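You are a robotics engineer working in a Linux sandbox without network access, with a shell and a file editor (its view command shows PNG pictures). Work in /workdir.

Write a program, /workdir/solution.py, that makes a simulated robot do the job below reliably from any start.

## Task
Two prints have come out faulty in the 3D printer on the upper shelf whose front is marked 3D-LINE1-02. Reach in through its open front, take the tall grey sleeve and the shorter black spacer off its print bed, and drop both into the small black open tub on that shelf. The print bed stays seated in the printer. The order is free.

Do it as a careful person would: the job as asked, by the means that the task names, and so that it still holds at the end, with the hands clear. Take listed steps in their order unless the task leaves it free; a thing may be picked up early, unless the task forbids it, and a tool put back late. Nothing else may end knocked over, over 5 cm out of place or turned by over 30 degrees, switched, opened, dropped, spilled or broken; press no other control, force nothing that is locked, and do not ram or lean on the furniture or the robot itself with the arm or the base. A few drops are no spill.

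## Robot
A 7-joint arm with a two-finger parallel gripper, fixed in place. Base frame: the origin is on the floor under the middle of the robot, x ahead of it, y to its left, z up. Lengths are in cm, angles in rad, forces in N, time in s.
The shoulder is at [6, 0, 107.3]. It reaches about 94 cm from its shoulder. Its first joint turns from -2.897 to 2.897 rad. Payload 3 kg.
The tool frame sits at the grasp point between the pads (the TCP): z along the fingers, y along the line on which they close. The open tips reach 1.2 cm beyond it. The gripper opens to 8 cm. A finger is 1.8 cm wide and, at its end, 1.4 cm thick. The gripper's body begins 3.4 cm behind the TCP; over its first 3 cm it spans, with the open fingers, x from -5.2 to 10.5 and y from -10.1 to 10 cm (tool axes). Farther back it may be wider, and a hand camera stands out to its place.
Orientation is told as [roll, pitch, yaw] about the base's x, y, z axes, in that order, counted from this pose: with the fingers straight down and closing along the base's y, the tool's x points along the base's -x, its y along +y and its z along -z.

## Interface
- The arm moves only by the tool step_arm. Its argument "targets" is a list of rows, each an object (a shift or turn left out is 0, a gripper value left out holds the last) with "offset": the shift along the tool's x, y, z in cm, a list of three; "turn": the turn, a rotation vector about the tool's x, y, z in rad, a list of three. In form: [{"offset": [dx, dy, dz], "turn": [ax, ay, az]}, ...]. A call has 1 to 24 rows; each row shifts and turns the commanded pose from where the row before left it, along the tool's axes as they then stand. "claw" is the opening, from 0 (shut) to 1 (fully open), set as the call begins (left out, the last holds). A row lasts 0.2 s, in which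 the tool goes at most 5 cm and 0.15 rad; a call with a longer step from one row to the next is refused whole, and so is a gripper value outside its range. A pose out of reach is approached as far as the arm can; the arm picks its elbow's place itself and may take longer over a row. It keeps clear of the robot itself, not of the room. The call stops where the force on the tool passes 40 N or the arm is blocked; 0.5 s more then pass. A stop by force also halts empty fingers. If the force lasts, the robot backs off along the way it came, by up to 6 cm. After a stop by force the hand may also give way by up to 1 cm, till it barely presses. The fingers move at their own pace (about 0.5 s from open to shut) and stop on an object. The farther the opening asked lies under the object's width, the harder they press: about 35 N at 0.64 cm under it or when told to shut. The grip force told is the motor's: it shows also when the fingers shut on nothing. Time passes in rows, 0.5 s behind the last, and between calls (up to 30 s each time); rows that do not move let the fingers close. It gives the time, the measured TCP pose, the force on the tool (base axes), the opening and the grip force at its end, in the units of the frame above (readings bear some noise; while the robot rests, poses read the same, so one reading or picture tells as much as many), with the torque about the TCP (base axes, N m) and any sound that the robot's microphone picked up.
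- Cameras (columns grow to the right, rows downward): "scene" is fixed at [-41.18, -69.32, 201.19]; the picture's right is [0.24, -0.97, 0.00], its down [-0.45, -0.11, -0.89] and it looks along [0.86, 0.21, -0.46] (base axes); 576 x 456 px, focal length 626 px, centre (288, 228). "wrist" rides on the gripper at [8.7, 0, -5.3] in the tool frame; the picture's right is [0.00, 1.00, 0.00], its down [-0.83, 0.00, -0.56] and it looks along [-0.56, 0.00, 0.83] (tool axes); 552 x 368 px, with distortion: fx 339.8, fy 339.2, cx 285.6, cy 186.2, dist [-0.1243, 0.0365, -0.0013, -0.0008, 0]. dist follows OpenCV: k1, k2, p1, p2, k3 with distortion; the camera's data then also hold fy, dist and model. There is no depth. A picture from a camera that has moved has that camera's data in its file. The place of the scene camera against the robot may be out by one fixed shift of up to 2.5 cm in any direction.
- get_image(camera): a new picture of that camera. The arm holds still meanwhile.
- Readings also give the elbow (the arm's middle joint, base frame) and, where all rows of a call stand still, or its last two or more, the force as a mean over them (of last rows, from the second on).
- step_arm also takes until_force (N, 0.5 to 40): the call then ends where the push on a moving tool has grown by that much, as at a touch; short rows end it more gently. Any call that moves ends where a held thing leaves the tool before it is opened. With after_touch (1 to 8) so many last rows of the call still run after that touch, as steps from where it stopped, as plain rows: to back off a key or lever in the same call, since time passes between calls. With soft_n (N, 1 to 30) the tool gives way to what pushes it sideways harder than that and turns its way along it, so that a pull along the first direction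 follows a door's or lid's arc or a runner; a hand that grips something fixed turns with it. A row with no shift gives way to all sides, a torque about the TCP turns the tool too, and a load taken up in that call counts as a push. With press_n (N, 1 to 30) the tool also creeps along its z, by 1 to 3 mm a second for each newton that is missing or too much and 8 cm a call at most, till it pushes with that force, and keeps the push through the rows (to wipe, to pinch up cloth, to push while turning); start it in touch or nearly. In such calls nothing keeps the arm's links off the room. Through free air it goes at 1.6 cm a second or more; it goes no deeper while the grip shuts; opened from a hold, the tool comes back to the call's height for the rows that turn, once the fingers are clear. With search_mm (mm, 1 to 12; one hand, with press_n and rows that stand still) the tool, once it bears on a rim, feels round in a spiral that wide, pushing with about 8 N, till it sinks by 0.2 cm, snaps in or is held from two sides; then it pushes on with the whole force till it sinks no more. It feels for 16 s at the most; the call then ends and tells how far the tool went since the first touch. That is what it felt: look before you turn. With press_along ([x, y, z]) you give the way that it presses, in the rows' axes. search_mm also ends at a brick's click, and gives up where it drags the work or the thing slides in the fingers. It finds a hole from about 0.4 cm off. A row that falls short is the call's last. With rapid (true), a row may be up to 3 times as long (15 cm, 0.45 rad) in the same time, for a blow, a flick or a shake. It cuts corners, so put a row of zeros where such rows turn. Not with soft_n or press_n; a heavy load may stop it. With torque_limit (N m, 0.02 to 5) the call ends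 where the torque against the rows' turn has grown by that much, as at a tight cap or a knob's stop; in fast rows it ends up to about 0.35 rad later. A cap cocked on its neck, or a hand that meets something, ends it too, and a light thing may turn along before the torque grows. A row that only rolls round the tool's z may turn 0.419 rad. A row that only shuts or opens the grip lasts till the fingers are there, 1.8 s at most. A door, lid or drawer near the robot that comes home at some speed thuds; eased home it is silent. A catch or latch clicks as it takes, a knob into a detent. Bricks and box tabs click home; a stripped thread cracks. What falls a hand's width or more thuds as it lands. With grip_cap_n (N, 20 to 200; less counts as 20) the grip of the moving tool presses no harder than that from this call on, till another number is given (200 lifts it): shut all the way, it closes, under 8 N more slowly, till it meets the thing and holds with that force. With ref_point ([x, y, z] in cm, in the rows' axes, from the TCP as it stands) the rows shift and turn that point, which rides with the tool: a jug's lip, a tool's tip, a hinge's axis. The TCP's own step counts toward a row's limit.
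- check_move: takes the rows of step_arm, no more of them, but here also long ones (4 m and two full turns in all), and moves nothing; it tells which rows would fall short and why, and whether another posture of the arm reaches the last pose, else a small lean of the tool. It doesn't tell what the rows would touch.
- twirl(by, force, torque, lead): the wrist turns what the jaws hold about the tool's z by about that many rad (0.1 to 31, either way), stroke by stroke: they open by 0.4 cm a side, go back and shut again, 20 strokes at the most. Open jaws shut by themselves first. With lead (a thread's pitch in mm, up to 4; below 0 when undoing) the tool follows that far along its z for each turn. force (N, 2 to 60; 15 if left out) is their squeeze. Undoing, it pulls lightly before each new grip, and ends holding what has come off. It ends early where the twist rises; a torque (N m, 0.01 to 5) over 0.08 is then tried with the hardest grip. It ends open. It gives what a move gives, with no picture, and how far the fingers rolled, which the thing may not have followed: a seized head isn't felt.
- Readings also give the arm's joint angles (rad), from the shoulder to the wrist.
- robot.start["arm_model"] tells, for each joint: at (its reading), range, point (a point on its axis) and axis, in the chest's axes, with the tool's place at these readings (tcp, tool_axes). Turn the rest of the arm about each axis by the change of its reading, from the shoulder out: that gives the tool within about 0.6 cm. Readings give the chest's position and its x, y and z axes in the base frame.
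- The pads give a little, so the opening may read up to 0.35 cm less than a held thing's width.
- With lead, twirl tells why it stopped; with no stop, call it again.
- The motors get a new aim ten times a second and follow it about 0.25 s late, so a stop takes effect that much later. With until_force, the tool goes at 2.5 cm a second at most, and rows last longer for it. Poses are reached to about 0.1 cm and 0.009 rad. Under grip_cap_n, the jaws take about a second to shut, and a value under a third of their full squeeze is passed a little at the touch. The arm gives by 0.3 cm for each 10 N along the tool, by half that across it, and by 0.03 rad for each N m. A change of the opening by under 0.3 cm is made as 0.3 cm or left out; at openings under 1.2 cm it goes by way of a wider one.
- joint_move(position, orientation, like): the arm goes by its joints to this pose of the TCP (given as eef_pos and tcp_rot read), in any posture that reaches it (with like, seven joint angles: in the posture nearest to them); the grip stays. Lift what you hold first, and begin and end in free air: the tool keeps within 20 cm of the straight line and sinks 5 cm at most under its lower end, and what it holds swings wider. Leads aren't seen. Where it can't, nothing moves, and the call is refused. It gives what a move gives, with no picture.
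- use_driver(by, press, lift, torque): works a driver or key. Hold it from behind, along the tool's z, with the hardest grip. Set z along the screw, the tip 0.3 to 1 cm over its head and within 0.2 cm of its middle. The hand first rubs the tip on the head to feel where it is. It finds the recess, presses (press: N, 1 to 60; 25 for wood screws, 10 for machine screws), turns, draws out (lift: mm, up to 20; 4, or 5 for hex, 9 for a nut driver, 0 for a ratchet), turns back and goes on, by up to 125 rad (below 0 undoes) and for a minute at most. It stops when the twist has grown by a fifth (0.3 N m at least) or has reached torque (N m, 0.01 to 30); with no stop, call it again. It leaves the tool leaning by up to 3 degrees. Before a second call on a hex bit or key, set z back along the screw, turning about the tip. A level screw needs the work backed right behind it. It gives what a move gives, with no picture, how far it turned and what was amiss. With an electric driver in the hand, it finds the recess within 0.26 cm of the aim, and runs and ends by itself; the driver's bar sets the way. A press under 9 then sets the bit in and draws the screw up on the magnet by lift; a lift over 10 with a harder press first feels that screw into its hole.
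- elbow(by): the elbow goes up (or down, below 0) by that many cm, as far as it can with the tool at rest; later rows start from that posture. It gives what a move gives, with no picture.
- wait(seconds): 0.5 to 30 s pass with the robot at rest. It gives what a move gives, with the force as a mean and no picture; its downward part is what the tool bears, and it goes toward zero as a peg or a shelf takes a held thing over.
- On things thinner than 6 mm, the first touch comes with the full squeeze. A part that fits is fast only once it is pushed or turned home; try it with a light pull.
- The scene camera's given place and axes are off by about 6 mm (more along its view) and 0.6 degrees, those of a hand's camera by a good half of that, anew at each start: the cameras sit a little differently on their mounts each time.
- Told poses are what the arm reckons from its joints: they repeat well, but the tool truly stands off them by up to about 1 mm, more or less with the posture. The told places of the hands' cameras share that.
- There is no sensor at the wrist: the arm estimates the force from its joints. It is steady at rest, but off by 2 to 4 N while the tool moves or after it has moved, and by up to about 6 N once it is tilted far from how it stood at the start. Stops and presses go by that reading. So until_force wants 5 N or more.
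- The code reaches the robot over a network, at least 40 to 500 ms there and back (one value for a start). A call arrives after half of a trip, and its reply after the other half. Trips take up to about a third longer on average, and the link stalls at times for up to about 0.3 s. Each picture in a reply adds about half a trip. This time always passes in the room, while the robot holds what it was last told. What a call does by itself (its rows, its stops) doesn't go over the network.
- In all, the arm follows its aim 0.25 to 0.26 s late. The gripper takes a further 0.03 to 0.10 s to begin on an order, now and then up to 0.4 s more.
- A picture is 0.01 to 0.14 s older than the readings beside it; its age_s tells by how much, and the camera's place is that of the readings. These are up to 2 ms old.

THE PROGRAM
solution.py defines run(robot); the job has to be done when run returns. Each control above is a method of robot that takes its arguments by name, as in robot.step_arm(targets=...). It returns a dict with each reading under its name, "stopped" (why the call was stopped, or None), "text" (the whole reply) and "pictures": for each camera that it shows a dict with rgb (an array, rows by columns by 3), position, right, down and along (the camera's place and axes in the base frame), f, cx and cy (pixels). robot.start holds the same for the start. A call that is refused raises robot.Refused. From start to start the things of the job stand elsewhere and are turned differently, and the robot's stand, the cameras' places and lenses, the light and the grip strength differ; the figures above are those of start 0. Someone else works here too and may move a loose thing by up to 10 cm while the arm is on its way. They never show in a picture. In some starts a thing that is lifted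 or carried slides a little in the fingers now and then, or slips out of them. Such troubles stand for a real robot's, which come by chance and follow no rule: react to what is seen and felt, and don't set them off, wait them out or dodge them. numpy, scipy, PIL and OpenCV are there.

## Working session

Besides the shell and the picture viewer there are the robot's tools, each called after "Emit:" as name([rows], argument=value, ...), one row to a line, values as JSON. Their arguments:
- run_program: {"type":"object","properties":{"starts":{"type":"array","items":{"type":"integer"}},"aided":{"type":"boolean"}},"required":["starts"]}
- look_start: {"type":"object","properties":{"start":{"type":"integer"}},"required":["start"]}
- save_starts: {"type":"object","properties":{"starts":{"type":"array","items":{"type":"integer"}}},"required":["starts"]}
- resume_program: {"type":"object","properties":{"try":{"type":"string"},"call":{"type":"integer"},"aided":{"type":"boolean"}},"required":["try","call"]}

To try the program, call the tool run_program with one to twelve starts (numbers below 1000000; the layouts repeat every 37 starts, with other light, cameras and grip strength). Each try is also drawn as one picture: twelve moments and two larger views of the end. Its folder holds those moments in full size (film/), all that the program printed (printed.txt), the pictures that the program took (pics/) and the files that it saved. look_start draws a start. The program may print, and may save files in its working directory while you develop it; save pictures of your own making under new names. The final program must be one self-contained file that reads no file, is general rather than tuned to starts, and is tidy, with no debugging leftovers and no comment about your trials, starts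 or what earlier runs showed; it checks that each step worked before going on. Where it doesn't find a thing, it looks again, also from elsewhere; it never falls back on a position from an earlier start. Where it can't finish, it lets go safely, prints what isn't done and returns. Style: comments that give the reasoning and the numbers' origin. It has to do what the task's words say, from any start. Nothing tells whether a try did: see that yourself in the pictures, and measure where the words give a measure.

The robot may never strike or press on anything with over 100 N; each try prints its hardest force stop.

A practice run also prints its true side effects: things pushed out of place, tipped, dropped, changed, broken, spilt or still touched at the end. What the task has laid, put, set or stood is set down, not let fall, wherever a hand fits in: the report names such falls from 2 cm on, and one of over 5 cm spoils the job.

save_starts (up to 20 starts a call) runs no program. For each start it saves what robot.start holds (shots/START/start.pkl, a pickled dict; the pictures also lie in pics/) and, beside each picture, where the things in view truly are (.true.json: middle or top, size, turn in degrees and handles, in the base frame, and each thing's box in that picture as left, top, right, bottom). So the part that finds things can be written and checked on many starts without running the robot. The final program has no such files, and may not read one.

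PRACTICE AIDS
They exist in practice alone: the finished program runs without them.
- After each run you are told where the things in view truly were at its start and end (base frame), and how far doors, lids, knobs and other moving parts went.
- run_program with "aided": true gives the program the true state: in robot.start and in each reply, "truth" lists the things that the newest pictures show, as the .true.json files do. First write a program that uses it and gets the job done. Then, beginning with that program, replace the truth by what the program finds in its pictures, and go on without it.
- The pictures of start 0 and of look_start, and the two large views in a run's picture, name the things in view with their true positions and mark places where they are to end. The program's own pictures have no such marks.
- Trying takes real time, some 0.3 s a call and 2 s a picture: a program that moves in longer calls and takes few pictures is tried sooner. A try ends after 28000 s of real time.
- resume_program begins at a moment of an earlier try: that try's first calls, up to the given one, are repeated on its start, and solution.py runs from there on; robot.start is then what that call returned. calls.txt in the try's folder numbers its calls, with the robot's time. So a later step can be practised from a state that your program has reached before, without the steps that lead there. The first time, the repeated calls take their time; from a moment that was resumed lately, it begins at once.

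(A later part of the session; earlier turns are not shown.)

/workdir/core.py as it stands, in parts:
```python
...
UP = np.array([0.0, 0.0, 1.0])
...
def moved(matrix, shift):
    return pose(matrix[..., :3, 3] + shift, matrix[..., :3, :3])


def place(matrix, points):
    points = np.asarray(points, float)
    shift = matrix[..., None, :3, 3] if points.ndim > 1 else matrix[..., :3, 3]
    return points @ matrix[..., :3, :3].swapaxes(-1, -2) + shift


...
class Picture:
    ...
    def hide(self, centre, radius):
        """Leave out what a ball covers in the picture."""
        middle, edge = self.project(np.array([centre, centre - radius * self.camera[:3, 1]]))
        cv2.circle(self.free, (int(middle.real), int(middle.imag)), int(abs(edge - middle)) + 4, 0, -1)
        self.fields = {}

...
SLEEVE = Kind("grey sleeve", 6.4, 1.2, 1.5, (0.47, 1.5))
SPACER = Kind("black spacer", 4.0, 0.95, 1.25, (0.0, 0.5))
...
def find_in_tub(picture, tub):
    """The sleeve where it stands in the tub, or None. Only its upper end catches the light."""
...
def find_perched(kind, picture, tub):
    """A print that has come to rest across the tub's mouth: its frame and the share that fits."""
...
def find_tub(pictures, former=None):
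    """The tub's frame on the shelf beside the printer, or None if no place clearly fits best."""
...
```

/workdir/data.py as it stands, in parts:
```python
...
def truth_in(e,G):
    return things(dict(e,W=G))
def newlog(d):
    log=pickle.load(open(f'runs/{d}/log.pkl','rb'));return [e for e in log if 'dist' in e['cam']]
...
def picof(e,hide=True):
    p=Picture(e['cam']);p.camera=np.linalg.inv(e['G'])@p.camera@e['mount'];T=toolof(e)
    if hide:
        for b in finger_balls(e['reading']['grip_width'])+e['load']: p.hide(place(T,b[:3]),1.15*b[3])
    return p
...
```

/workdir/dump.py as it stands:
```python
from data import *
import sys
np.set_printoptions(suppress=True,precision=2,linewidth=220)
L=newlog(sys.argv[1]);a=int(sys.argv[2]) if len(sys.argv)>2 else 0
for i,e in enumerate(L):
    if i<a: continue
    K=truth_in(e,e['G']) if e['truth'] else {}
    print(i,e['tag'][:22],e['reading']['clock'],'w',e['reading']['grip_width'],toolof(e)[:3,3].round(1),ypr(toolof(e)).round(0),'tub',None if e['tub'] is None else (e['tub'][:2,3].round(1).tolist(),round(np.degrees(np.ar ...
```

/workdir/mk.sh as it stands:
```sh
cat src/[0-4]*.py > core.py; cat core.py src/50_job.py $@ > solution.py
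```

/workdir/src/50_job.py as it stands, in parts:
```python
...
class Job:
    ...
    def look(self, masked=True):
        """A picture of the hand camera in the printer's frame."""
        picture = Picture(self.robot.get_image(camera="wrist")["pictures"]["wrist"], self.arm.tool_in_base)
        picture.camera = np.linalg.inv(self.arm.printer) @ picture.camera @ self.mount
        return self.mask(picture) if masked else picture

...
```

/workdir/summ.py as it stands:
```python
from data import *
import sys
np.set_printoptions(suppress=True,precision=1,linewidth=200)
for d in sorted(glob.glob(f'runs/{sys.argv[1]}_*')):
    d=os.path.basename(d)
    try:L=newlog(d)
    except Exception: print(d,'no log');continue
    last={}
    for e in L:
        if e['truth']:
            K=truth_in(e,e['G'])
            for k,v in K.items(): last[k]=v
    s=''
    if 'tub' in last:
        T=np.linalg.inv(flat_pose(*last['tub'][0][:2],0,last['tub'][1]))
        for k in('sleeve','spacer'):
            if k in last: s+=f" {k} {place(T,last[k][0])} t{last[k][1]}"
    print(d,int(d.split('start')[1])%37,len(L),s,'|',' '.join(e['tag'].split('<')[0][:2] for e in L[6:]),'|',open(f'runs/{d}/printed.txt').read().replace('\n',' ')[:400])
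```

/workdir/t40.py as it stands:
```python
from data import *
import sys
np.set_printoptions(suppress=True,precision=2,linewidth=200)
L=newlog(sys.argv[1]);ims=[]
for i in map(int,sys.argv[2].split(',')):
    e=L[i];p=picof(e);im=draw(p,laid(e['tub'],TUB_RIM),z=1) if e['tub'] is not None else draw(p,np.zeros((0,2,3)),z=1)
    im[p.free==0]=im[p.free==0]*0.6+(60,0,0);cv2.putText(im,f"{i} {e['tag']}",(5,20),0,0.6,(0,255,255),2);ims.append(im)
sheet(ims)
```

```bash
cd /workdir && cat > t63.py <<'EOF'
from data import *
import sys,time
from multiprocessing import Pool
np.set_printoptions(suppress=True,precision=2,linewidth=200)
def one(a):
    d,i=a;L=newlog(d);e=L[i];p=picof(e);K=truth_in(e,e['G']);tub=find_tub([p],e['tub'])
    if tub is None: return f'{d} {i} no tub'
    kind=SLEEVE if [x for x in L[:i] if x['held']][-1]['held'][0]==SLEEVE.name else SPACER
    sl=find_in_tub(p,tub);s=f'{d} {i} {kind.name[:4]} sleeve {sl is not None}'
    if kind is SLEEVE and sl is not None: return None
    f0,s0=find_perched(kind,p,tub)
    if sl is not None: p.hide(place(sl,SLEEVE.length/2*UP),SLEEVE.radius)
    f,sh=find_perched(kind,p,tub);k=K.get('sleeve' if kind is SLEEVE else 'spacer')
    return s+f' | unmasked {s0:.2f} {place(np.linalg.inv(tub),f0[:3,3])} t{np.degrees(np.arccos(f0[2,2])):.0f} | masked {sh:.2f} {place(np.linalg.inv(tub),f[:3,3])} t{np.degrees(np.arccos(f[2,2])):.0f} | true {None if k is None else (place(np.linalg.inv(tub),k[0]),k[1])}'
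if __name__=='__main__':
    A=[]
    for r in sys.argv[1:]:
        for d in sorted(glob.glob(f'runs/{r}*')):
            d=os.path.basename(d)
            if os.path.exists(f'runs/{d}/log.pkl'): A+=[(d,i) for i,e in enumerate(newlog(d)) if e['tag'].startswith('check_tub')]
    for o in Pool(2).imap(one,A):
        if o: print(o,flush=True)
EOF
export OMP_NUM_THREADS=1; time python t63.py 027 025
```

```text
027_start100 19 blac sleeve True | unmasked 0.91 [  0.31  -0.35 146.83] t27 | masked 0.72 [  0.98  -2.59 146.82] t98 | true (array([  0.54,   1.79, 141.3 ]), 0)
027_start101 18 blac sleeve True | unmasked 0.88 [  0.84   0.34 147.83] t27 | masked 0.62 [ -3.45   4.51 146.78] t64 | true (array([ -0.31,   1.62, 141.3 ]), 0)
027_start102 18 blac sleeve True | unmasked 0.75 [  1.94  -1.51 147.  ] t4 | masked 0.60 [  3.63   4.56 147.99] t68 | true (array([  0.06,   0.98, 141.3 ]), 0)
027_start103 16 blac sleeve True | unmasked 0.77 [  0.99  -1.62 146.94] t29 | masked 0.66 [  3.66   4.06 146.75] t115 | true (array([ -0.  ,   1.61, 141.3 ]), 0)
027_start104 17 blac sleeve True | unmasked 0.72 [  0.12   1.31 147.04] t3 | masked 0.43 [ -0.97   1.3  146.82] t89 | true (array([ -1.12,  -2.42, 141.3 ]), 0)
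027_start105 17 blac sleeve True | unmasked 0.95 [  0.82   1.68 146.79] t23 | masked 0.36 [ -1.72  -2.37 146.85] t87 | true (array([  0.55,  -1.52, 141.3 ]), 0)
027_start106 10 grey sleeve False | unmasked 0.50 [ -1.21  -5.18 148.04] t118 | masked 0.50 [ -1.21  -5.18 148.04] t118 | true (array([ -1.03,   0.22, 140.6 ]), 93)
027_start106 17 blac sleeve False | unmasked 0.64 [  1.6    2.35 146.8 ] t102 | masked 0.64 [  1.6    2.35 146.8 ] t102 | true (array([  0.74,   2.05, 143.  ]), 37)
027_start107 24 blac sleeve True | unmasked 0.71 [  0.8    0.45 146.91] t29 | masked 0.52 [ -0.97   0.85 146.79] t86 | true (array([ -1.08,   2.51, 141.3 ]), 0)
027_start108 24 blac sleeve True | unmasked 0.93 [  0.22  -1.26 146.81] t28 | masked 0.59 [  0.03  -0.93 146.76] t55 | true (array([  0.01,   2.66, 141.3 ]), 0)
027_start109 16 blac sleeve True | unmasked 0.79 [  0.83  -1.22 146.84] t26 | masked 0.64 [  1.94   5.27 148.02] t65 | true (array([ -0.07,   1.56, 141.3 ]), 0)
027_start110 11 grey sleeve False | unmasked 0.43 [ -1.51  -5.09 148.23] t62 | masked 0.43 [ -1.51  -5.09 148.23] t62 | true (array([ -0.49,  -0.55, 140.7 ]), 93)
027_start110 18 blac sleeve False | unmasked 0.60 [ -1.08   2.42 148.02] t91 | masked 0.60 [ -1.08   2.42 148.02] t91 | true (array([  1.13,   1.74, 143.4 ]), 19)
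027_start111 16 blac sleeve True | unmasked 0.60 [  0.36   2.44 146.79] t95 | masked 0.66 [  0.38   2.44 146.82] t96 | true (array([  1.65,   2.89, 146.8 ]), 51)
025_start41 23 blac sleeve True | unmasked 0.95 [ -0.35   0.34 146.85] t20 | masked 0.71 [  1.45  -0.37 147.96] t96 | true (array([  1.18,   2.69, 141.3 ]), 0)
025_start43 10 no tub
025_start43 18 blac sleeve False | unmasked 0.44 [  1.01   3.71 147.97] t89 | masked 0.44 [  1.01   3.71 147.97] t89 | true (array([ -0.7 ,   2.89, 142.9 ]), 37)
025_start47 15 grey sleeve False | unmasked 0.57 [ -1.57  -3.46 148.11] t90 | masked 0.57 [ -1.57  -3.46 148.11] t90 | true (array([  0.58,   0.52, 140.6 ]), 93)
025_start47 22 blac sleeve False | unmasked 0.35 [  1.86   2.37 146.84] t98 | masked 0.35 [  1.86   2.37 146.84] t98 | true (array([ -1.12,  -1.38, 143.2 ]), 21)
025_start51 11 grey sleeve False | unmasked 0.30 [  0.45   0.37 148.18] t90 | masked 0.30 [  0.45   0.37 148.18] t90 | true (array([  1.02,   0.54, 140.7 ]), 93)
025_start76 15 grey sleeve False | unmasked 0.66 [  3.59  -1.11 147.92] t113 | masked 0.66 [  3.59  -1.11 147.92] t113 | true (array([  1.36,   1.17, 142.6 ]), 44)
025_start76 22 blac sleeve True | unmasked 0.60 [  3.56   1.33 148.04] t114 | masked 0.63 [ -1.96   2.36 146.83] t98 | true (array([ -1.07,   0.08, 141.3 ]), 0)
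025_start85 21 blac sleeve True | unmasked 0.84 [  1.17  -2.21 146.74] t27 | masked 0.57 [  2.41   2.02 146.79] t96 | true (array([ -0.28,   0.57, 141.3 ]), 0)
025_start86 22 blac sleeve True | unmasked 0.78 [  1.42  -1.47 146.96] t2 | masked 0.69 [  2.4   -1.88 148.02] t70 | true (array([  0.98,   0.75, 141.3 ]), 0)
025_start88 24 blac sleeve False | unmasked 0.64 [  1.09   3.39 146.74] t74 | masked 0.64 [  1.09   3.39 146.74] t74 | true (array([ -1.43,  -1.28, 140.4 ]), 95)
025_start89 18 blac sleeve True | unmasked 0.73 [ -0.28  -0.19 146.86] t30 | masked 0.49 [ -3.43   4.9  146.84] t53 | true (array([  1.29,   1.93, 141.3 ]), 0)
025_start90 16 blac sleeve True | unmasked 0.69 [  1.59   1.44 146.95] t24 | masked 0.52 [  2.03  -2.35 146.85] t89 | true (array([  0.68,  -1.26, 141.3 ]), 0)
025_start91 16 grey sleeve False | unmasked 0.52 [  2.22   2.48 147.99] t115 | masked 0.52 [  2.22   2.48 147.99] t115 | true (array([  1.15,  -0.4 , 140.6 ]), 93)
025_start91 23 blac sleeve False | unmasked 0.60 [ -3.49   5.03 148.01] t116 | masked 0.60 [ -3.49   5.03 148.01] t116 | true (array([ -0.75,   2.39, 142.9 ]), 35)
025_start92 11 grey sleeve False | unmasked 0.54 [  0.51   3.87 147.92] t62 | masked 0.54 [  0.51   3.87 147.92] t62 | true (array([ -0.53,  -0.42, 140.6 ]), 93)
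025_start92 20 blac sleeve False | unmasked 0.65 [ -1.64  -2.37 146.87] t99 | masked 0.65 [ -1.64  -2.37 146.87] t99 | true (array([  0.61,  -2.86, 143.  ]), 27)
real	1m14.012s
user	2m17.301s
sys	0m6.708s
```

Emit:
run_program(starts=[111,148,185,116,153,133,170,141,122,127,145,115], aided=true)

```text
start 111: the program ran to its end; ended at 165 s after 53 calls; force stops 0; side effects: none; picture: runs/028_start111/film.png
truly, at the start (base frame, cm): printed sleeve middle [47.4, -54.4, 151.7], turned -135.0 degrees; purge tub middle [18.2, -79.1, 142.8], turned 44.0 degrees; printed spacer middle [53.4, -47.7, 150.5], turned -135.0 degrees; printed spacer middle [63.6, -17.0, 140.9], turned -135.0 degrees; upper right printer power switch middle [56.5, -27.9, 142.0], turned to 11.0 degrees (shut -11.0, open 11.0); upper right dry box latch middle [80.2, -6.5, 165.0], turned to 0.0 degrees (shut 0.0, open 80.0)
truly, at the end (base frame, cm): printed sleeve middle [18.0, -81.0, 142.5], turned 164.0 degrees; purge tub middle [17.9, -79.7, 142.8], turned 45.0 degrees; printed spacer middle [17.6, -78.3, 141.3], turned -175.0 degrees; upper right printer start key middle [25.9, -59.0, 141.7], slid to -0.0 (shut 0.0, open 0.2); upper right printer bed-down key middle [22.5, -62.4, 141.7], slid to -0.0 (shut 0.0, open 0.2); upper right printer top lid middle [50.7, -55.8, 175.2], turned to -0.0 degrees (shut 0.0, open 100.0); print bed middle [51.5, -56.6, 148.1], turned -135.0 degrees; upper right printer middle [51.5, -56.6, 157.2], turned -135.0 degrees; upper right printer bed lift middle [54.1, -59.2, 146.6], slid to -0.0 (shut -0.2, open 16.9); upper right printer power switch middle [56.5, -27.9, 142.0], turned to 11.0 degrees (shut -11.0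, open 11.0)
truly, parts that move: upper right printer power switch turns from -11 (shut) to 11 (open) degrees: 11 at the start, 11 to 11 on the way, 11 at the end; upper right dry box latch turns from 0 (shut) to 80 (open) degrees: 0 at the start, 0 to 0 on the way, 0 at the end; upper right printer top lid turns from 0 (shut) to 100 (open) degrees: -0 at the start, -0 to -0 on the way, -0 at the end; upper right printer bed lift slides from -2 (shut) to 169 (open) mm: -0 at the start, -0 to -0 on the way, -0 at the end; upper right printer start key slides from 0 (shut) to 2 (open) mm: -0 at the start, -0 to -0 on the way, -0 at the end; upper right printer bed-down key slides from 0 (shut) to 2 (open) mm: -0 at the start, -0 to -0 on the way, -0 at the end

start 148: the program ran to its end; ended at 202 s after 69 calls; force stops 0; side effects: none; picture: runs/028_start148/film.png
truly, at the start (base frame, cm): printed sleeve middle [47.4, -54.4, 151.7], turned -135.0 degrees; purge tub middle [18.2, -79.1, 142.8], turned 44.0 degrees; printed spacer middle [53.4, -47.7, 150.5], turned -135.0 degrees; printed spacer middle [63.6, -17.0, 140.9], turned -135.0 degrees; upper right printer power switch middle [56.5, -27.9, 142.0], turned to 11.0 degrees (shut -11.0, open 11.0); upper right dry box latch middle [80.2, -6.5, 165.0], turned to 0.0 degrees (shut 0.0, open 80.0)
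truly, at the end (base frame, cm): printed sleeve middle [20.5, -81.1, 142.5], turned -163.0 degrees; purge tub middle [19.3, -80.7, 142.8], turned 43.0 degrees; upper right printer start key middle [25.9, -59.0, 141.7], slid to -0.0 (shut 0.0, open 0.2); upper right printer bed-down key middle [22.5, -62.4, 141.7], slid to -0.0 (shut 0.0, open 0.2); upper right printer top lid middle [50.7, -55.8, 175.2], turned to -0.0 degrees (shut 0.0, open 100.0); print bed middle [51.5, -56.6, 148.1], turned -135.0 degrees; upper right printer middle [51.5, -56.6, 157.2], turned -135.0 degrees; upper right printer bed lift middle [54.1, -59.2, 146.6], slid to -0.0 (shut -0.2, open 16.9)
truly, parts that move: upper right printer power switch turns from -11 (shut) to 11 (open) degrees: 11 at the start, 11 to 11 on the way, 11 at the end; upper right dry box latch turns from 0 (shut) to 80 (open) degrees: 0 at the start, 0 to 0 on the way, 0 at the end; upper right printer top lid turns from 0 (shut) to 100 (open) degrees: -0 at the start, -0 to -0 on the way, -0 at the end; upper right printer bed lift slides from -2 (shut) to 169 (open) mm: -0 at the start, -0 to -0 on the way, -0 at the end; upper right printer start key slides from 0 (shut) to 2 (open) mm: -0 at the start, -0 to -0 on the way, -0 at the end; upper right printer bed-down key slides from 0 (shut) to 2 (open) mm: -0 at the start, -0 to -0 on the way, -0 at the end
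Trying again: the black spacer is no longer where it was.

start 185: the program ran to its end; ended at 165 s after 53 calls; force stops 0; side effects: none; picture: runs/028_start185/film.png
truly, at the start (base frame, cm): printed sleeve middle [47.4, -54.4, 151.7], turned -135.0 degrees; purge tub middle [18.2, -79.1, 142.8], turned 44.0 degrees; printed spacer middle [53.4, -47.7, 150.5], turned -135.0 degrees; printed spacer middle [63.6, -17.0, 140.9], turned -135.0 degrees; upper right printer power switch middle [56.5, -27.9, 142.0], turned to 11.0 degrees (shut -11.0, open 11.0); upper right dry box latch middle [80.2, -6.5, 165.0], turned to 0.0 degrees (shut 0.0, open 80.0)
truly, at the end (base frame, cm): printed sleeve middle [19.1, -80.7, 142.5], turned -158.0 degrees; purge tub middle [18.5, -80.3, 142.8], turned 41.0 degrees; upper right printer start key middle [25.9, -59.0, 141.7], slid to -0.0 (shut 0.0, open 0.2); upper right printer bed-down key middle [22.5, -62.4, 141.7], slid to -0.0 (shut 0.0, open 0.2); upper right printer top lid middle [50.7, -55.8, 175.2], turned to -0.0 degrees (shut 0.0, open 100.0); print bed middle [51.5, -56.6, 148.1], turned -135.0 degrees; upper right printer middle [51.5, -56.6, 157.2], turned -135.0 degrees; upper right printer bed lift middle [54.1, -59.2, 146.6], slid to -0.0 (shut -0.2, open 16.9); upper right printer power switch middle [56.5, -27.9, 142.0], turned to 11.0 degrees (shut -11.0, open 11.0)
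truly, parts that move: upper right printer power switch turns from -11 (shut) to 11 (open) degrees: 11 at the start, 11 to 11 on the way, 11 at the end; upper right dry box latch turns from 0 (shut) to 80 (open) degrees: 0 at the start, 0 to 0 on the way, 0 at the end; upper right printer top lid turns from 0 (shut) to 100 (open) degrees: -0 at the start, -0 to -0 on the way, -0 at the end; upper right printer bed lift slides from -2 (shut) to 169 (open) mm: -0 at the start, -0 to -0 on the way, -0 at the end; upper right printer start key slides from 0 (shut) to 2 (open) mm: -0 at the start, -0 to -0 on the way, -0 at the end; upper right printer bed-down key slides from 0 (shut) to 2 (open) mm: -0 at the start, -0 to -0 on the way, -0 at the end

start 116: the program ran to its end; ended at 188 s after 60 calls; force stops 0; side effects: none; picture: runs/028_start116/film.png
truly, at the start (base frame, cm): printed sleeve middle [57.0, 10.0, 151.7], turned -90.0 degrees; purge tub middle [54.0, -27.5, 142.8], turned -112.0 degrees; printed spacer middle [56.5, 19.0, 150.5], turned -90.0 degrees; upper right printer power switch middle [44.7, 35.2, 142.0], turned to 11.0 degrees (shut -11.0, open 11.0); printed spacer middle [42.0, 48.0, 140.9], turned -90.0 degrees; print bed middle [61.5, 11.4, 148.1], turned -90.0 degrees
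truly, at the end (base frame, cm): printed sleeve middle [56.3, -26.4, 142.5], turned -102.0 degrees; purge tub middle [54.7, -26.6, 142.8], turned -109.0 degrees; upper right printer start key middle [45.0, -8.4, 141.7], slid to -0.0 (shut 0.0, open 0.2); upper right printer bed-down key middle [45.0, -13.2, 141.7], slid to -0.0 (shut 0.0, open 0.2); upper right printer top lid middle [60.3, 11.4, 175.2], turned to -0.0 degrees (shut 0.0, open 100.0); print bed middle [61.5, 11.4, 148.1], turned -90.0 degrees; upper right printer middle [61.5, 11.4, 157.2], turned -90.0 degrees; upper right printer bed lift middle [65.1, 11.4, 146.6], slid to 0.0 (shut -0.2, open 16.9); upper right printer power switch middle [44.7, 35.2, 142.0], turned to 11.0 degrees (shut -11.0, open 11.0)
truly, parts that move: upper right printer power switch turns from -11 (shut) to 11 (open) degrees: 11 at the start, 11 to 11 on the way, 11 at the end; upper right printer bed lift slides from -2 (shut) to 169 (open) mm: -0 at the start, -0 to -0 on the way, 0 at the end; upper right printer top lid turns from 0 (shut) to 100 (open) degrees: -0 at the start, -0 to -0 on the way, -0 at the end; upper right printer print head slides from -211 (shut) to 211 (open) mm: -205 at the start, -205 to -205 on the way, -205 at the end; upper right printer start key slides from 0 (shut) to 2 (open) mm: -0 at the start, -0 to -0 on the way, -0 at the end; upper right printer bed-down key slides from 0 (shut) to 2 (open) mm: -0 at the start, -0 to -0 on the way, -0 at the end
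Trying again: the black spacer is no longer where it was.

start 153: the program ran to its end; ended at 159 s after 52 calls; force stops 0; side effects: none; picture: runs/028_start153/film.png
truly, at the start (base frame, cm): printed sleeve middle [57.0, 10.0, 151.7], turned -90.0 degrees; purge tub middle [54.0, -27.5, 142.8], turned -112.0 degrees; printed spacer middle [56.5, 19.0, 150.5], turned -90.0 degrees; print bed middle [61.5, 11.4, 148.1], turned -90.0 degrees
truly, at the end (base frame, cm): printed sleeve middle [56.1, -26.6, 142.5], turned -51.0 degrees; purge tub middle [54.8, -26.5, 142.8], turned -110.0 degrees; upper right printer start key middle [45.0, -8.4, 141.7], slid to -0.0 (shut 0.0, open 0.2); upper right printer bed-down key middle [45.0, -13.2, 141.7], slid to -0.0 (shut 0.0, open 0.2); upper right printer top lid middle [60.3, 11.4, 175.2], turned to -0.0 degrees (shut 0.0, open 100.0); print bed middle [61.5, 11.4, 148.1], turned -90.0 degrees; upper right printer middle [61.5, 11.4, 157.2], turned -90.0 degrees; upper right printer bed lift middle [65.1, 11.4, 146.6], slid to -0.0 (shut -0.2, open 16.9)
truly, parts that move: upper right printer start key slides from 0 (shut) to 2 (open) mm: -0 at the start, -0 to -0 on the way, -0 at the end; upper right printer top lid turns from 0 (shut) to 100 (open) degrees: -0 at the start, -0 to -0 on the way, -0 at the end; upper right printer bed-down key slides from 0 (shut) to 2 (open) mm: -0 at the start, -0 to -0 on the way, -0 at the end; upper right printer bed lift slides from -2 (shut) to 169 (open) mm: -0 at the start, -0 to -0 on the way, -0 at the end; upper right printer power switch turns from -11 (shut) to 11 (open) degrees: 11 at the start, 11 to 11 on the way, 11 at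 the end

start 133: the program ran to its end; ended at 187 s after 60 calls; force stops 0; side effects: none; picture: runs/028_start133/film.png
truly, at the start (base frame, cm): printed sleeve middle [47.4, 19.1, 151.7], turned -45.0 degrees; purge tub middle [72.1, -8.9, 142.8], turned 140.0 degrees; printed spacer middle [40.7, 25.1, 150.5], turned -45.0 degrees; upper right printer bed-down key middle [55.3, -5.8, 141.7], slid to -0.0 (shut 0.0, open 0.2); upper right printer start key middle [51.9, -2.4, 141.7], slid to -0.0 (shut 0.0, open 0.2)
truly, at the end (base frame, cm): printed sleeve middle [72.8, -6.3, 142.5], turned -96.0 degrees; purge tub middle [72.5, -7.7, 142.8], turned 138.0 degrees; upper right printer start key middle [51.9, -2.4, 141.7], slid to -0.0 (shut 0.0, open 0.2); upper right printer bed-down key middle [55.3, -5.8, 141.7], slid to -0.0 (shut 0.0, open 0.2); upper right printer top lid middle [48.7, 22.4, 175.2], turned to -0.0 degrees (shut 0.0, open 100.0); print bed middle [49.6, 23.3, 148.1], turned -45.0 degrees; upper right printer middle [49.6, 23.3, 157.2], turned -45.0 degrees; upper right printer bed lift middle [52.1, 25.8, 146.6], slid to -0.0 (shut -0.2, open 16.9); upper right printer power switch middle [20.8, 28.2, 142.0], turned to 11.0 degrees (shut -11.0, open 11.0)
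truly, parts that move: upper right printer bed-down key slides from 0 (shut) to 2 (open) mm: -0 at the start, -0 to -0 on the way, -0 at the end; upper right printer start key slides from 0 (shut) to 2 (open) mm: -0 at the start, -0 to -0 on the way, -0 at the end; upper right printer bed lift slides from -2 (shut) to 169 (open) mm: -0 at the start, -0 to -0 on the way, -0 at the end; upper right printer top lid turns from 0 (shut) to 100 (open) degrees: -0 at the start, -0 to -0 on the way, -0 at the end; upper right printer power switch turns from -11 (shut) to 11 (open) degrees: 11 at the start, 11 to 11 on the way, 11 at the end
Trying again: the black spacer is no longer where it was.

start 170: the program ran to its end; ended at 160 s after 53 calls; force stops 0; side effects: none; picture: runs/028_start170/film.png
truly, at the start (base frame, cm): printed sleeve middle [47.4, 19.1, 151.7], turned -45.0 degrees; purge tub middle [72.1, -8.9, 142.8], turned 140.0 degrees; printed spacer middle [40.7, 25.1, 150.5], turned -45.0 degrees; snap hook middle [64.0, -30.7, 130.9], turned -45.0 degrees
truly, at the end (base frame, cm): printed sleeve middle [72.1, -8.1, 142.5], turned -85.0 degrees; purge tub middle [72.1, -8.9, 142.8], turned 140.0 degrees; upper right printer start key middle [51.9, -2.4, 141.7], slid to -0.0 (shut 0.0, open 0.2); upper right printer bed-down key middle [55.3, -5.8, 141.7], slid to -0.0 (shut 0.0, open 0.2); upper right printer top lid middle [48.7, 22.4, 175.2], turned to -0.0 degrees (shut 0.0, open 100.0); print bed middle [49.6, 23.3, 148.1], turned -45.0 degrees; upper right printer middle [49.6, 23.3, 157.2], turned -45.0 degrees; upper right printer bed lift middle [52.1, 25.8, 146.6], slid to -0.0 (shut -0.2, open 16.9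)
truly, parts that move: upper right printer top lid turns from 0 (shut) to 100 (open) degrees: -0 at the start, -0 to -0 on the way, -0 at the end; upper right printer bed lift slides from -2 (shut) to 169 (open) mm: -0 at the start, -0 to -0 on the way, -0 at the end; upper right printer power switch turns from -11 (shut) to 11 (open) degrees: 11 at the start, 11 to 11 on the way, 11 at the end; upper right printer start key slides from 0 (shut) to 2 (open) mm: -0 at the start, -0 to -0 on the way, -0 at the end; upper right printer bed-down key slides from 0 (shut) to 2 (open) mm: -0 at the start, -0 to -0 on the way, -0 at the end

start 141: the program ran to its end; ended at 243 s after 77 calls; force stops 0; side effects: none; picture: runs/028_start141/film.png
truly, at the start (base frame, cm): printed sleeve middle [57.0, -10.0, 151.7], turned -90.0 degrees; purge tub middle [49.0, -46.7, 142.8], turned 3.0 degrees; printed spacer middle [56.5, -1.0, 150.5], turned -90.0 degrees; upper right printer power switch middle [44.7, 15.2, 142.0], turned to 11.0 degrees (shut -11.0, open 11.0); printed spacer middle [42.0, 28.0, 140.9], turned -90.0 degrees
truly, at the end (base frame, cm): printed sleeve middle [49.1, -47.7, 142.5], turned -160.0 degrees; purge tub middle [49.0, -46.7, 142.8], turned 3.0 degrees; upper right printer start key middle [45.0, -28.4, 141.7], slid to -0.0 (shut 0.0, open 0.2); upper right printer bed-down key middle [45.0, -33.2, 141.7], slid to -0.0 (shut 0.0, open 0.2); upper right printer top lid middle [60.3, -8.6, 175.2], turned to -0.0 degrees (shut 0.0, open 100.0); print bed middle [61.5, -8.6, 148.1], turned -90.0 degrees; upper right printer middle [61.5, -8.6, 157.2], turned -90.0 degrees; upper right printer bed lift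 middle [65.1, -8.6, 146.6], slid to -0.0 (shut -0.2, open 16.9)
truly, parts that move: upper right printer power switch turns from -11 (shut) to 11 (open) degrees: 11 at the start, 11 to 11 on the way, 11 at the end; upper right printer start key slides from 0 (shut) to 2 (open) mm: -0 at the start, -0 to -0 on the way, -0 at the end; upper right printer bed-down key slides from 0 (shut) to 2 (open) mm: -0 at the start, -0 to -0 on the way, -0 at the end; upper right printer top lid turns from 0 (shut) to 100 (open) degrees: -0 at the start, -0 to -0 on the way, -0 at the end; upper right printer bed lift slides from -2 (shut) to 169 (open) mm: -0 at the start, -0 to -0 on the way, -0 at the end
Trying again: the black spacer is no longer where it was.
Trying again: the black spacer has missed the tub.
Trying again: the arm has no room to grip the black spacer.
Giving up: no print that is left is to be seen.
Not done: the black spacer isn't known to be in the tub.

start 122: the program ran to its end; ended at 161 s after 52 calls; force stops 0; side effects: none; picture: runs/028_start122/film.png
truly, at the start (base frame, cm): printed sleeve middle [54.4, 33.2, 151.7], turned -45.0 degrees; purge tub middle [74.8, -0.1, 142.8], turned -27.0 degrees; printed spacer middle [47.7, 39.2, 150.5], turned -45.0 degrees; upper right printer start key middle [59.0, 11.7, 141.7], slid to -0.0 (shut 0.0, open 0.2); upper right printer bed-down key middle [62.4, 8.3, 141.7], slid to -0.0 (shut 0.0, open 0.2)
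truly, at the end (base frame, cm): printed sleeve middle [73.6, 1.7, 142.5], turned -103.0 degrees; purge tub middle [73.8, 0.4, 142.8], turned -22.0 degrees; printed spacer middle [73.2, -1.6, 141.3], turned -110.0 degrees; upper right printer start key middle [59.0, 11.7, 141.7], slid to -0.0 (shut 0.0, open 0.2); upper right printer bed-down key middle [62.4, 8.3, 141.7], slid to -0.0 (shut 0.0, open 0.2); upper right printer top lid middle [55.8, 36.6, 175.2], turned to -0.0 degrees (shut 0.0, open 100.0); print bed middle [56.6, 37.4, 148.1], turned -45.0 degrees; upper right printer middle [56.6, 37.4, 157.2], turned -45.0 degrees; upper right printer bed lift middle [59.2, 40.0, 146.6], slid to -0.0 (shut -0.2, open 16.9)
truly, parts that move: upper right printer start key slides from 0 (shut) to 2 (open) mm: -0 at the start, -0 to -0 on the way, -0 at the end; upper right printer bed-down key slides from 0 (shut) to 2 (open) mm: -0 at the start, -0 to -0 on the way, -0 at the end; upper right printer power switch turns from -11 (shut) to 11 (open) degrees: 11 at the start, 11 to 11 on the way, 11 at the end; upper right printer top lid turns from 0 (shut) to 100 (open) degrees: -0 at the start, -0 to -0 on the way, -0 at the end; upper right printer bed lift slides from -2 (shut) to 169 (open) mm: -0 at the start, -0 to -0 on the way, -0 at the end

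start 127: the program ran to its end; ended at 152 s after 55 calls; force stops 0; side effects: none; picture: runs/028_start127/film.png
truly, at the start (base frame, cm): printed sleeve middle [33.2, -54.4, 151.7], turned -135.0 degrees; purge tub middle [2.3, -75.0, 142.8], turned -78.0 degrees; printed spacer middle [39.2, -47.7, 150.5], turned -135.0 degrees; printed spacer middle [49.5, -17.0, 140.9], turned -135.0 degrees; upper right printer power switch middle [42.3, -27.9, 142.0], turned to 11.0 degrees (shut -11.0, open 11.0)
truly, at the end (base frame, cm): purge tub middle [3.8, -74.6, 142.8], turned -80.0 degrees; printed spacer middle [6.8, -74.9, 143.0], turned -148.0 degrees; upper right printer start key middle [11.7, -59.0, 141.7], slid to -0.0 (shut 0.0, open 0.2); upper right printer bed-down key middle [8.3, -62.4, 141.7], slid to -0.0 (shut 0.0, open 0.2); upper right printer top lid middle [36.6, -55.8, 175.2], turned to -0.0 degrees (shut 0.0, open 100.0); print bed middle [37.4, -56.6, 148.1], turned -135.0 degrees; upper right printer middle [37.4, -56.6, 157.2], turned -135.0 degrees; upper right printer bed lift middle [40.0, -59.2, 146.6], slid to -0.0 (shut -0.2, open 16.9); upper right printer power switch middle [42.3, -27.9, 142.0], turned to 11.0 degrees (shut -11.0, open 11.0)
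truly, parts that move: upper right printer power switch turns from -11 (shut) to 11 (open) degrees: 11 at the start, 11 to 11 on the way, 11 at the end; upper right printer top lid turns from 0 (shut) to 100 (open) degrees: -0 at the start, -0 to -0 on the way, -0 at the end; upper right printer bed lift slides from -2 (shut) to 169 (open) mm: -0 at the start, -0.1 to -0 on the way, -0 at the end; upper right printer start key slides from 0 (shut) to 2 (open) mm: -0 at the start, -0 to -0 on the way, -0 at the end; upper right printer bed-down key slides from 0 (shut) to 2 (open) mm: -0 at the start, -0 to -0 on the way, -0 at the end

start 145: the program ran to its end; ended at 166 s after 53 calls; force stops 0; side effects: none; picture: runs/028_start145/film.png
truly, at the start (base frame, cm): printed sleeve middle [72.0, -5.0, 151.7], turned -90.0 degrees; purge tub middle [65.8, -42.2, 142.8], turned 37.0 degrees; printed spacer middle [71.5, 4.0, 150.5], turned -90.0 degrees; upper right printer start key middle [60.0, -23.4, 141.7], slid to -0.0 (shut 0.0, open 0.2); upper right printer bed-down key middle [60.0, -28.2, 141.7], slid to -0.0 (shut 0.0, open 0.2); print bed middle [76.5, -3.6, 148.1], turned -90.0 degrees; upper right printer bed lift middle [80.1, -3.6, 146.6], slid to -0.0 (shut -0.2, open 16.9); upper right printer middle [76.5, -3.6, 157.2], turned -90.0 degrees; snap hook middle [48.6, -52.0, 130.9], turned -90.0 degrees
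truly, at the end (base frame, cm): printed sleeve middle [65.5, -41.7, 142.5], turned -160.0 degrees; purge tub middle [64.9, -41.3, 142.8], turned 37.0 degrees; upper right printer start key middle [60.0, -23.4, 141.7], slid to -0.0 (shut 0.0, open 0.2); upper right printer bed-down key middle [60.0, -28.2, 141.7], slid to -0.0 (shut 0.0, open 0.2); upper right printer top lid middle [75.3, -3.6, 175.2], turned to -0.0 degrees (shut 0.0, open 100.0); print bed middle [76.5, -3.6, 148.1], turned -90.0 degrees; upper right printer middle [76.5, -3.6, 157.2], turned -90.0 degrees; upper right printer bed lift middle [80.1, -3.6, 146.6], slid to 0.0 (shut -0.2, open 16.9)
truly, parts that move: upper right printer start key slides from 0 (shut) to 2 (open) mm: -0 at the start, -0 to -0 on the way, -0 at the end; upper right printer bed-down key slides from 0 (shut) to 2 (open) mm: -0 at the start, -0 to -0 on the way, -0 at the end; upper right printer bed lift slides from -2 (shut) to 169 (open) mm: -0 at the start, -0 to -0 on the way, 0 at the end; upper right printer top lid turns from 0 (shut) to 100 (open) degrees: -0 at the start, -0 to -0 on the way, -0 at the end

start 115: the program ran to its end; ended at 168 s after 53 calls; force stops 0; side effects: none; picture: runs/028_start115/film.png
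truly, at the start (base frame, cm): printed sleeve middle [47.0, -20.0, 151.7], turned -90.0 degrees; purge tub middle [35.5, -57.5, 142.8], turned -30.0 degrees; printed spacer middle [46.5, -11.0, 150.5], turned -90.0 degrees; upper right printer start key middle [35.0, -38.4, 141.7], slid to -0.0 (shut 0.0, open 0.2); upper right printer bed-down key middle [35.0, -43.2, 141.7], slid to -0.0 (shut 0.0, open 0.2); upper right printer power switch middle [34.7, 5.2, 142.0], turned to 11.0 degrees (shut -11.0, open 11.0); print bed middle [51.5, -18.6, 148.1], turned -90.0 degrees; upper right printer bed lift middle [55.1, -18.6, 146.6], slid to -0.0 (shut -0.2, open 16.9); upper right printer middle [51.5, -18.6, 157.2], turned -90.0 degrees
truly, at the end (base frame, cm): printed sleeve middle [34.4, -56.3, 142.5], turned -128.0 degrees; purge tub middle [35.1, -57.0, 142.8], turned -32.0 degrees; printed spacer middle [34.3, -59.1, 141.3], turned -139.0 degrees; upper right printer start key middle [35.0, -38.4, 141.7], slid to -0.0 (shut 0.0, open 0.2); upper right printer bed-down key middle [35.0, -43.2, 141.7], slid to -0.0 (shut 0.0, open 0.2); upper right printer top lid middle [50.3, -18.6, 175.2], turned to -0.0 degrees (shut 0.0, open 100.0); print bed middle [51.5, -18.6, 148.1], turned -90.0 degrees; upper right printer middle [51.5, -18.6, 157.2], turned -90.0 degrees; upper right printer bed lift middle [55.1, -18.6, 146.6], slid to -0.0 (shut -0.2, open 16.9)
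truly, parts that move: upper right printer start key slides from 0 (shut) to 2 (open) mm: -0 at the start, -0 to -0 on the way, -0 at the end; upper right printer bed-down key slides from 0 (shut) to 2 (open) mm: -0 at the start, -0 to -0 on the way, -0 at the end; upper right printer power switch turns from -11 (shut) to 11 (open) degrees: 11 at the start, 11 to 11 on the way, 11 at the end; upper right printer bed lift slides from -2 (shut) to 169 (open) mm: -0 at the start, -0 to -0 on the way, -0 at the end; upper right printer top lid turns from 0 (shut) to 100 (open) degrees: -0 at the start, -0 to -0 on the way, -0 at the end
```

```bash
cd /workdir && export OMP_NUM_THREADS=1 && python summ.py 028 | cut -c1-200 && python dump.py 028_start141 | tail -12 && python t40.py 028_start141 17,18,19,20,21,22
```

```text
028_start111 0 18  sleeve [  0.8   1.  142.5] t0 spacer [ -0.8  -1.2 141.3] t0 | si si si ai ch lo si si si ai ch lo | 
028_start115 4 18  sleeve [ -1.    0.2 142.5] t0 spacer [  0.4  -2.2 141.3] t0 | si si si ai ch lo si si si ai ch lo | 
028_start116 5 20  sleeve [  0.7  -1.4 142.5] t0 spacer [  0.9   2.6 141.3] t0 | si si si ai ch lo si lo si si si ai ch lo | Trying again: the black spacer is no longer where it was. 
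028_start122 11 18  sleeve [ -0.7   1.1 142.5] t0 spacer [  0.2  -2.1 141.3] t0 | si si si ai ch lo si si si ai ch lo | 
028_start127 16 19  sleeve [ -1.    0.3 140.6] t93 spacer [  0.8   2.9 143. ] t32 | si si si ai ch lo lo si si si ai ch lo | 
028_start133 22 20  sleeve [ -0.7   1.2 142.5] t0 spacer [ -0.3  -1.8 141.3] t0 | si si si ai ch lo si lo si si si ai ch lo | Trying again: the black spacer is no longer where it was. 
028_start141 30 26  sleeve [  0.   -1.  142.5] t0 spacer [ -0.9   2.3 141.3] t0 | si si si ai lo ch lo si lo si si si ai ch lo lo lo lo lo lo | Trying again: the black spacer is no longer where it was
028_start145 34 18  sleeve [  0.2  -0.7 142.5] t0 spacer [ -1.    2.2 141.3] t0 | si si si ai ch lo si si si ai ch lo | 
028_start148 0 24  sleeve [  0.6  -1.1 142.5] t0 spacer [ -1.3   1.9 141.3] t0 | si si si ai ch lo si lo lo lo lo lo si si si ai ch lo | Trying again: the black spacer is no longer where it was. 
028_start153 5 18  sleeve [  0.4  -1.3 142.5] t0 spacer [ -0.    2.1 141.3] t0 | si si si ai ch lo si si si ai ch lo | 
028_start170 22 18  sleeve [ -0.5   0.6 142.5] t0 spacer [  1.1  -2.3 141.3] t0 | si si si ai ch lo si si si ai ch lo | 
028_start185 0 18  sleeve [  0.2  -0.7 142.5] t0 spacer [  0.2   2.1 141.3] t0 | si si si ai ch lo si si si ai ch lo | 
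14 look_again<seek_prints 134.3 w 5.98 [-19.3   2.5 156. ] [-4. 16.  0.] tub ([-12.5, -38.2], 3) held None sl[-12.6 -39.2 142.5]0 tu[-12.7 -38.2 142.8]3 sp[ -5.1  -1.1 150.5]0
15 sight<pick 142.3 w 5.47 [-12.   -0.4 152.3] [-5. 27.  0.] tub ([-12.5, -38.2], 3) held None sl[-12.6 -39.2 142.5]0 tu[-12.7 -38.2 142.8]3 sp[ -5.1  -1.1 150.5]0
16 sight<pick 144.9 w 5.47 [ -8.4  -0.6 152.3] [-5. 27.  0.] tub ([-12.5, -38.2], 3) held None sl[-12.6 -39.2 142.5]0 tu[-12.7 -38.2 142.8]3 sp[ -5.1  -1.1 150.5]0
17 sight<pick 147.7 w 5.47 [ -5.2  -1.  151.4] [-5. 27.  0.] tub ([-12.5, -38.2], 3) held None sl[-12.6 -39.2 142.5]0 tu[-12.7 -38.2 142.8]3 sp[ -5.1  -1.1 150.5]0
18 aim<drop 159.4 w 1.78 [-16.8 -30.8 152.5] [-57.  27.  -1.] tub ([-12.5, -38.2], 3) held [-0.81  0.    0.57] sl[-12.6 -39.2 142.5]0 tu[-12.7 -38.2 142.8]3 sp[-16.9 -30.9 151.5]1
19 check_tub<drop 173.5 w 7.99 [-16.8 -30.8 152.5] [-57.  27.  -1.] tub ([-12.6, -38.2], 3) held None sl[-12.6 -39.2 142.5]0 tu[-12.7 -38.2 142.8]3 sp[-13.7 -35.9 141.3]0
20 look_again<seek_prints 217.8 w 7.99 [-19.4   2.5 156.1] [-4. 17.  0.] tub ([-12.6, -38.2], 3) held None sl[-12.6 -39.2 142.5]0 tu[-12.7 -38.2 142.8]3 sp[-13.7 -35.9 141.3]0
21 look_again<seek_prints 221.9 w 7.99 [-24.1 -12.3 154.1] [-24.  22.   0.] tub ([-12.6, -38.2], 3) held None sl[-12.6 -39.2 142.5]0 tu[-12.7 -38.2 142.8]3 sp[-13.7 -35.9 141.3]0
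22 look_again<seek_prints 225.2 w 7.99 [-35.7 -13.  153.5] [-24.  30.   0.] tub ([-12.6, -38.2], 3) held None sl[-12.6 -39.2 142.5]0 tu[-12.7 -38.2 142.8]3 sp[-13.7 -35.9 141.3]0
23 look_again<seek_prints 228.7 w 7.99 [-26.1 -24.8 156.6] [-40.  21.   0.] tub ([-12.6, -38.2], 3) held None sl[-12.6 -39.2 142.5]0 tu[-12.7 -38.2 142.8]3 sp[-13.7 -35.9 141.3]0
24 look_from<seek_prints 234.5 w 7.99 [-20.    8.9 156.6] [10. 18. -0.] tub ([-12.6, -38.2], 3) held None sl[-12.6 -39.2 142.5]0 tu[-12.7 -38.2 142.8]3 sp[-13.7 -35.9 141.3]0
25 look_from<seek_prints 238.6 w 7.99 [-18.1  -0.7 154.9] [-21.  18.   0.] tub ([-12.6, -38.2], 3) held None sl[-12.6 -39.2 142.5]0 tu[-12.7 -38.2 142.8]3 sp[-13.7 -35.9 141.3]0
```

View /workdir/view/s.png

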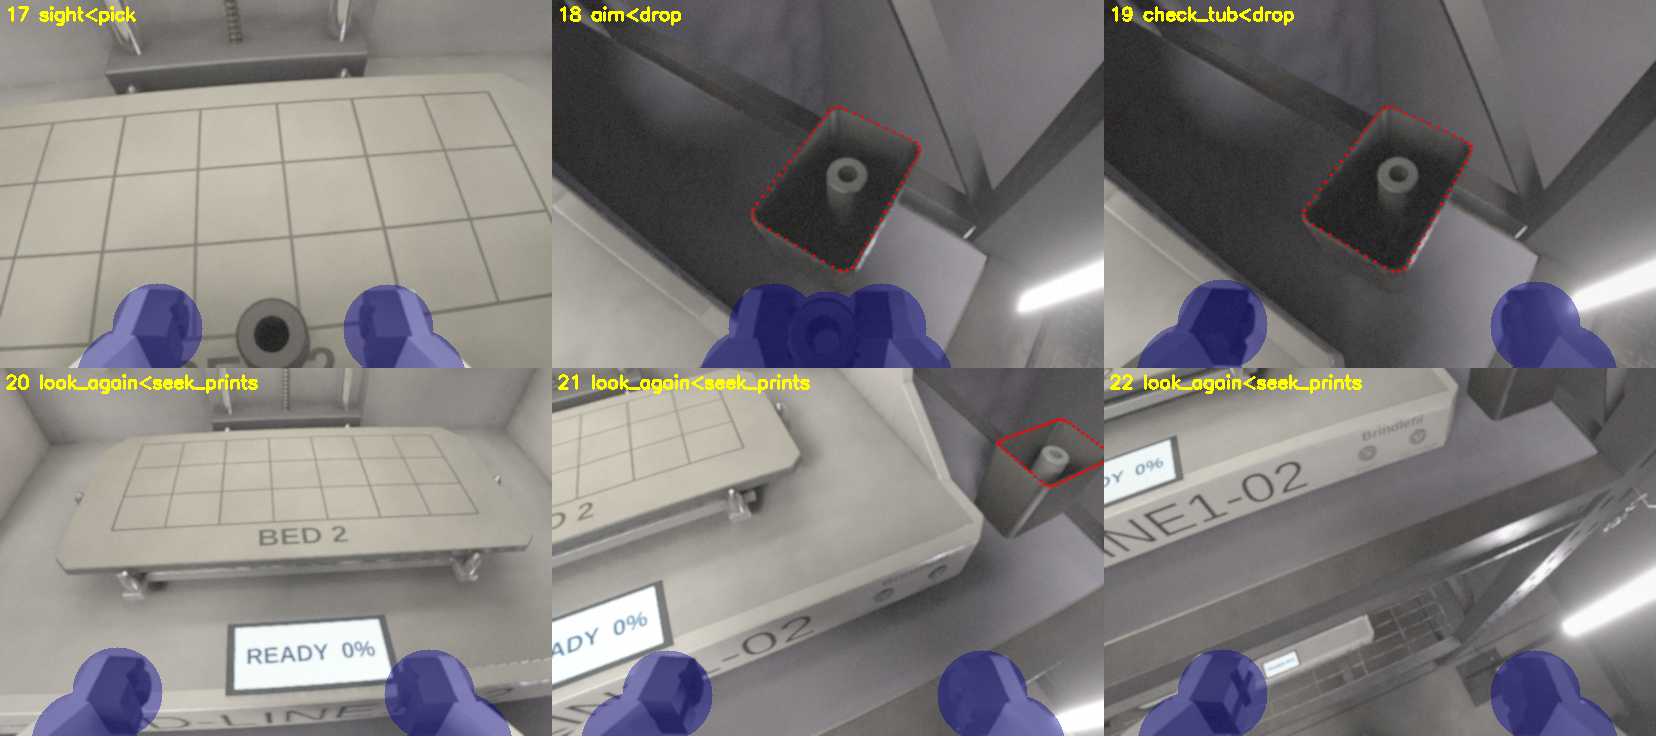

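```bash
cd /workdir && cat > dev_jam.py <<'EOF'


# ---- sabotage: let the spacer go over the sleeve's edge (development only)
_aim, _let_go, _check = Job.aim, Job.let_go, Job.check_tub
def aim(self):
    stops = _aim(self)
    if self.held[0] is SPACER and self.sleeve_top is not None and not hasattr(self, 'spoilt'):
        self.spoilt = True
        rnd = np.random.default_rng(int(self.robot.start['pictures']['scene']['rgb'].sum()))
        foot = place(stops[2] @ self.held[1], (0, 0, -2)); way = (foot - self.sleeve_top) * (1, 1, 0)
        d = rnd.uniform(0.9, 2.1); shift = way * (d / np.linalg.norm(way) - 1)
        shift[2] = max(146.1 - foot[2], 0); print('jam at', round(d, 1), shift)
        stops = [stops[0], moved(stops[1], shift), moved(stops[2], shift)]
    return stops
def let_go(self):
    self.look(); _let_go(self); self.look()
Job.aim, Job.let_go = aim, let_go
def check(self, kind):
    try: _check(self, kind)
    except Trouble as t: print('check:', t)
Job.check_tub = check
EOF
sh mk.sh devlog.py dev_jam.py
```

```text
(no output)
```

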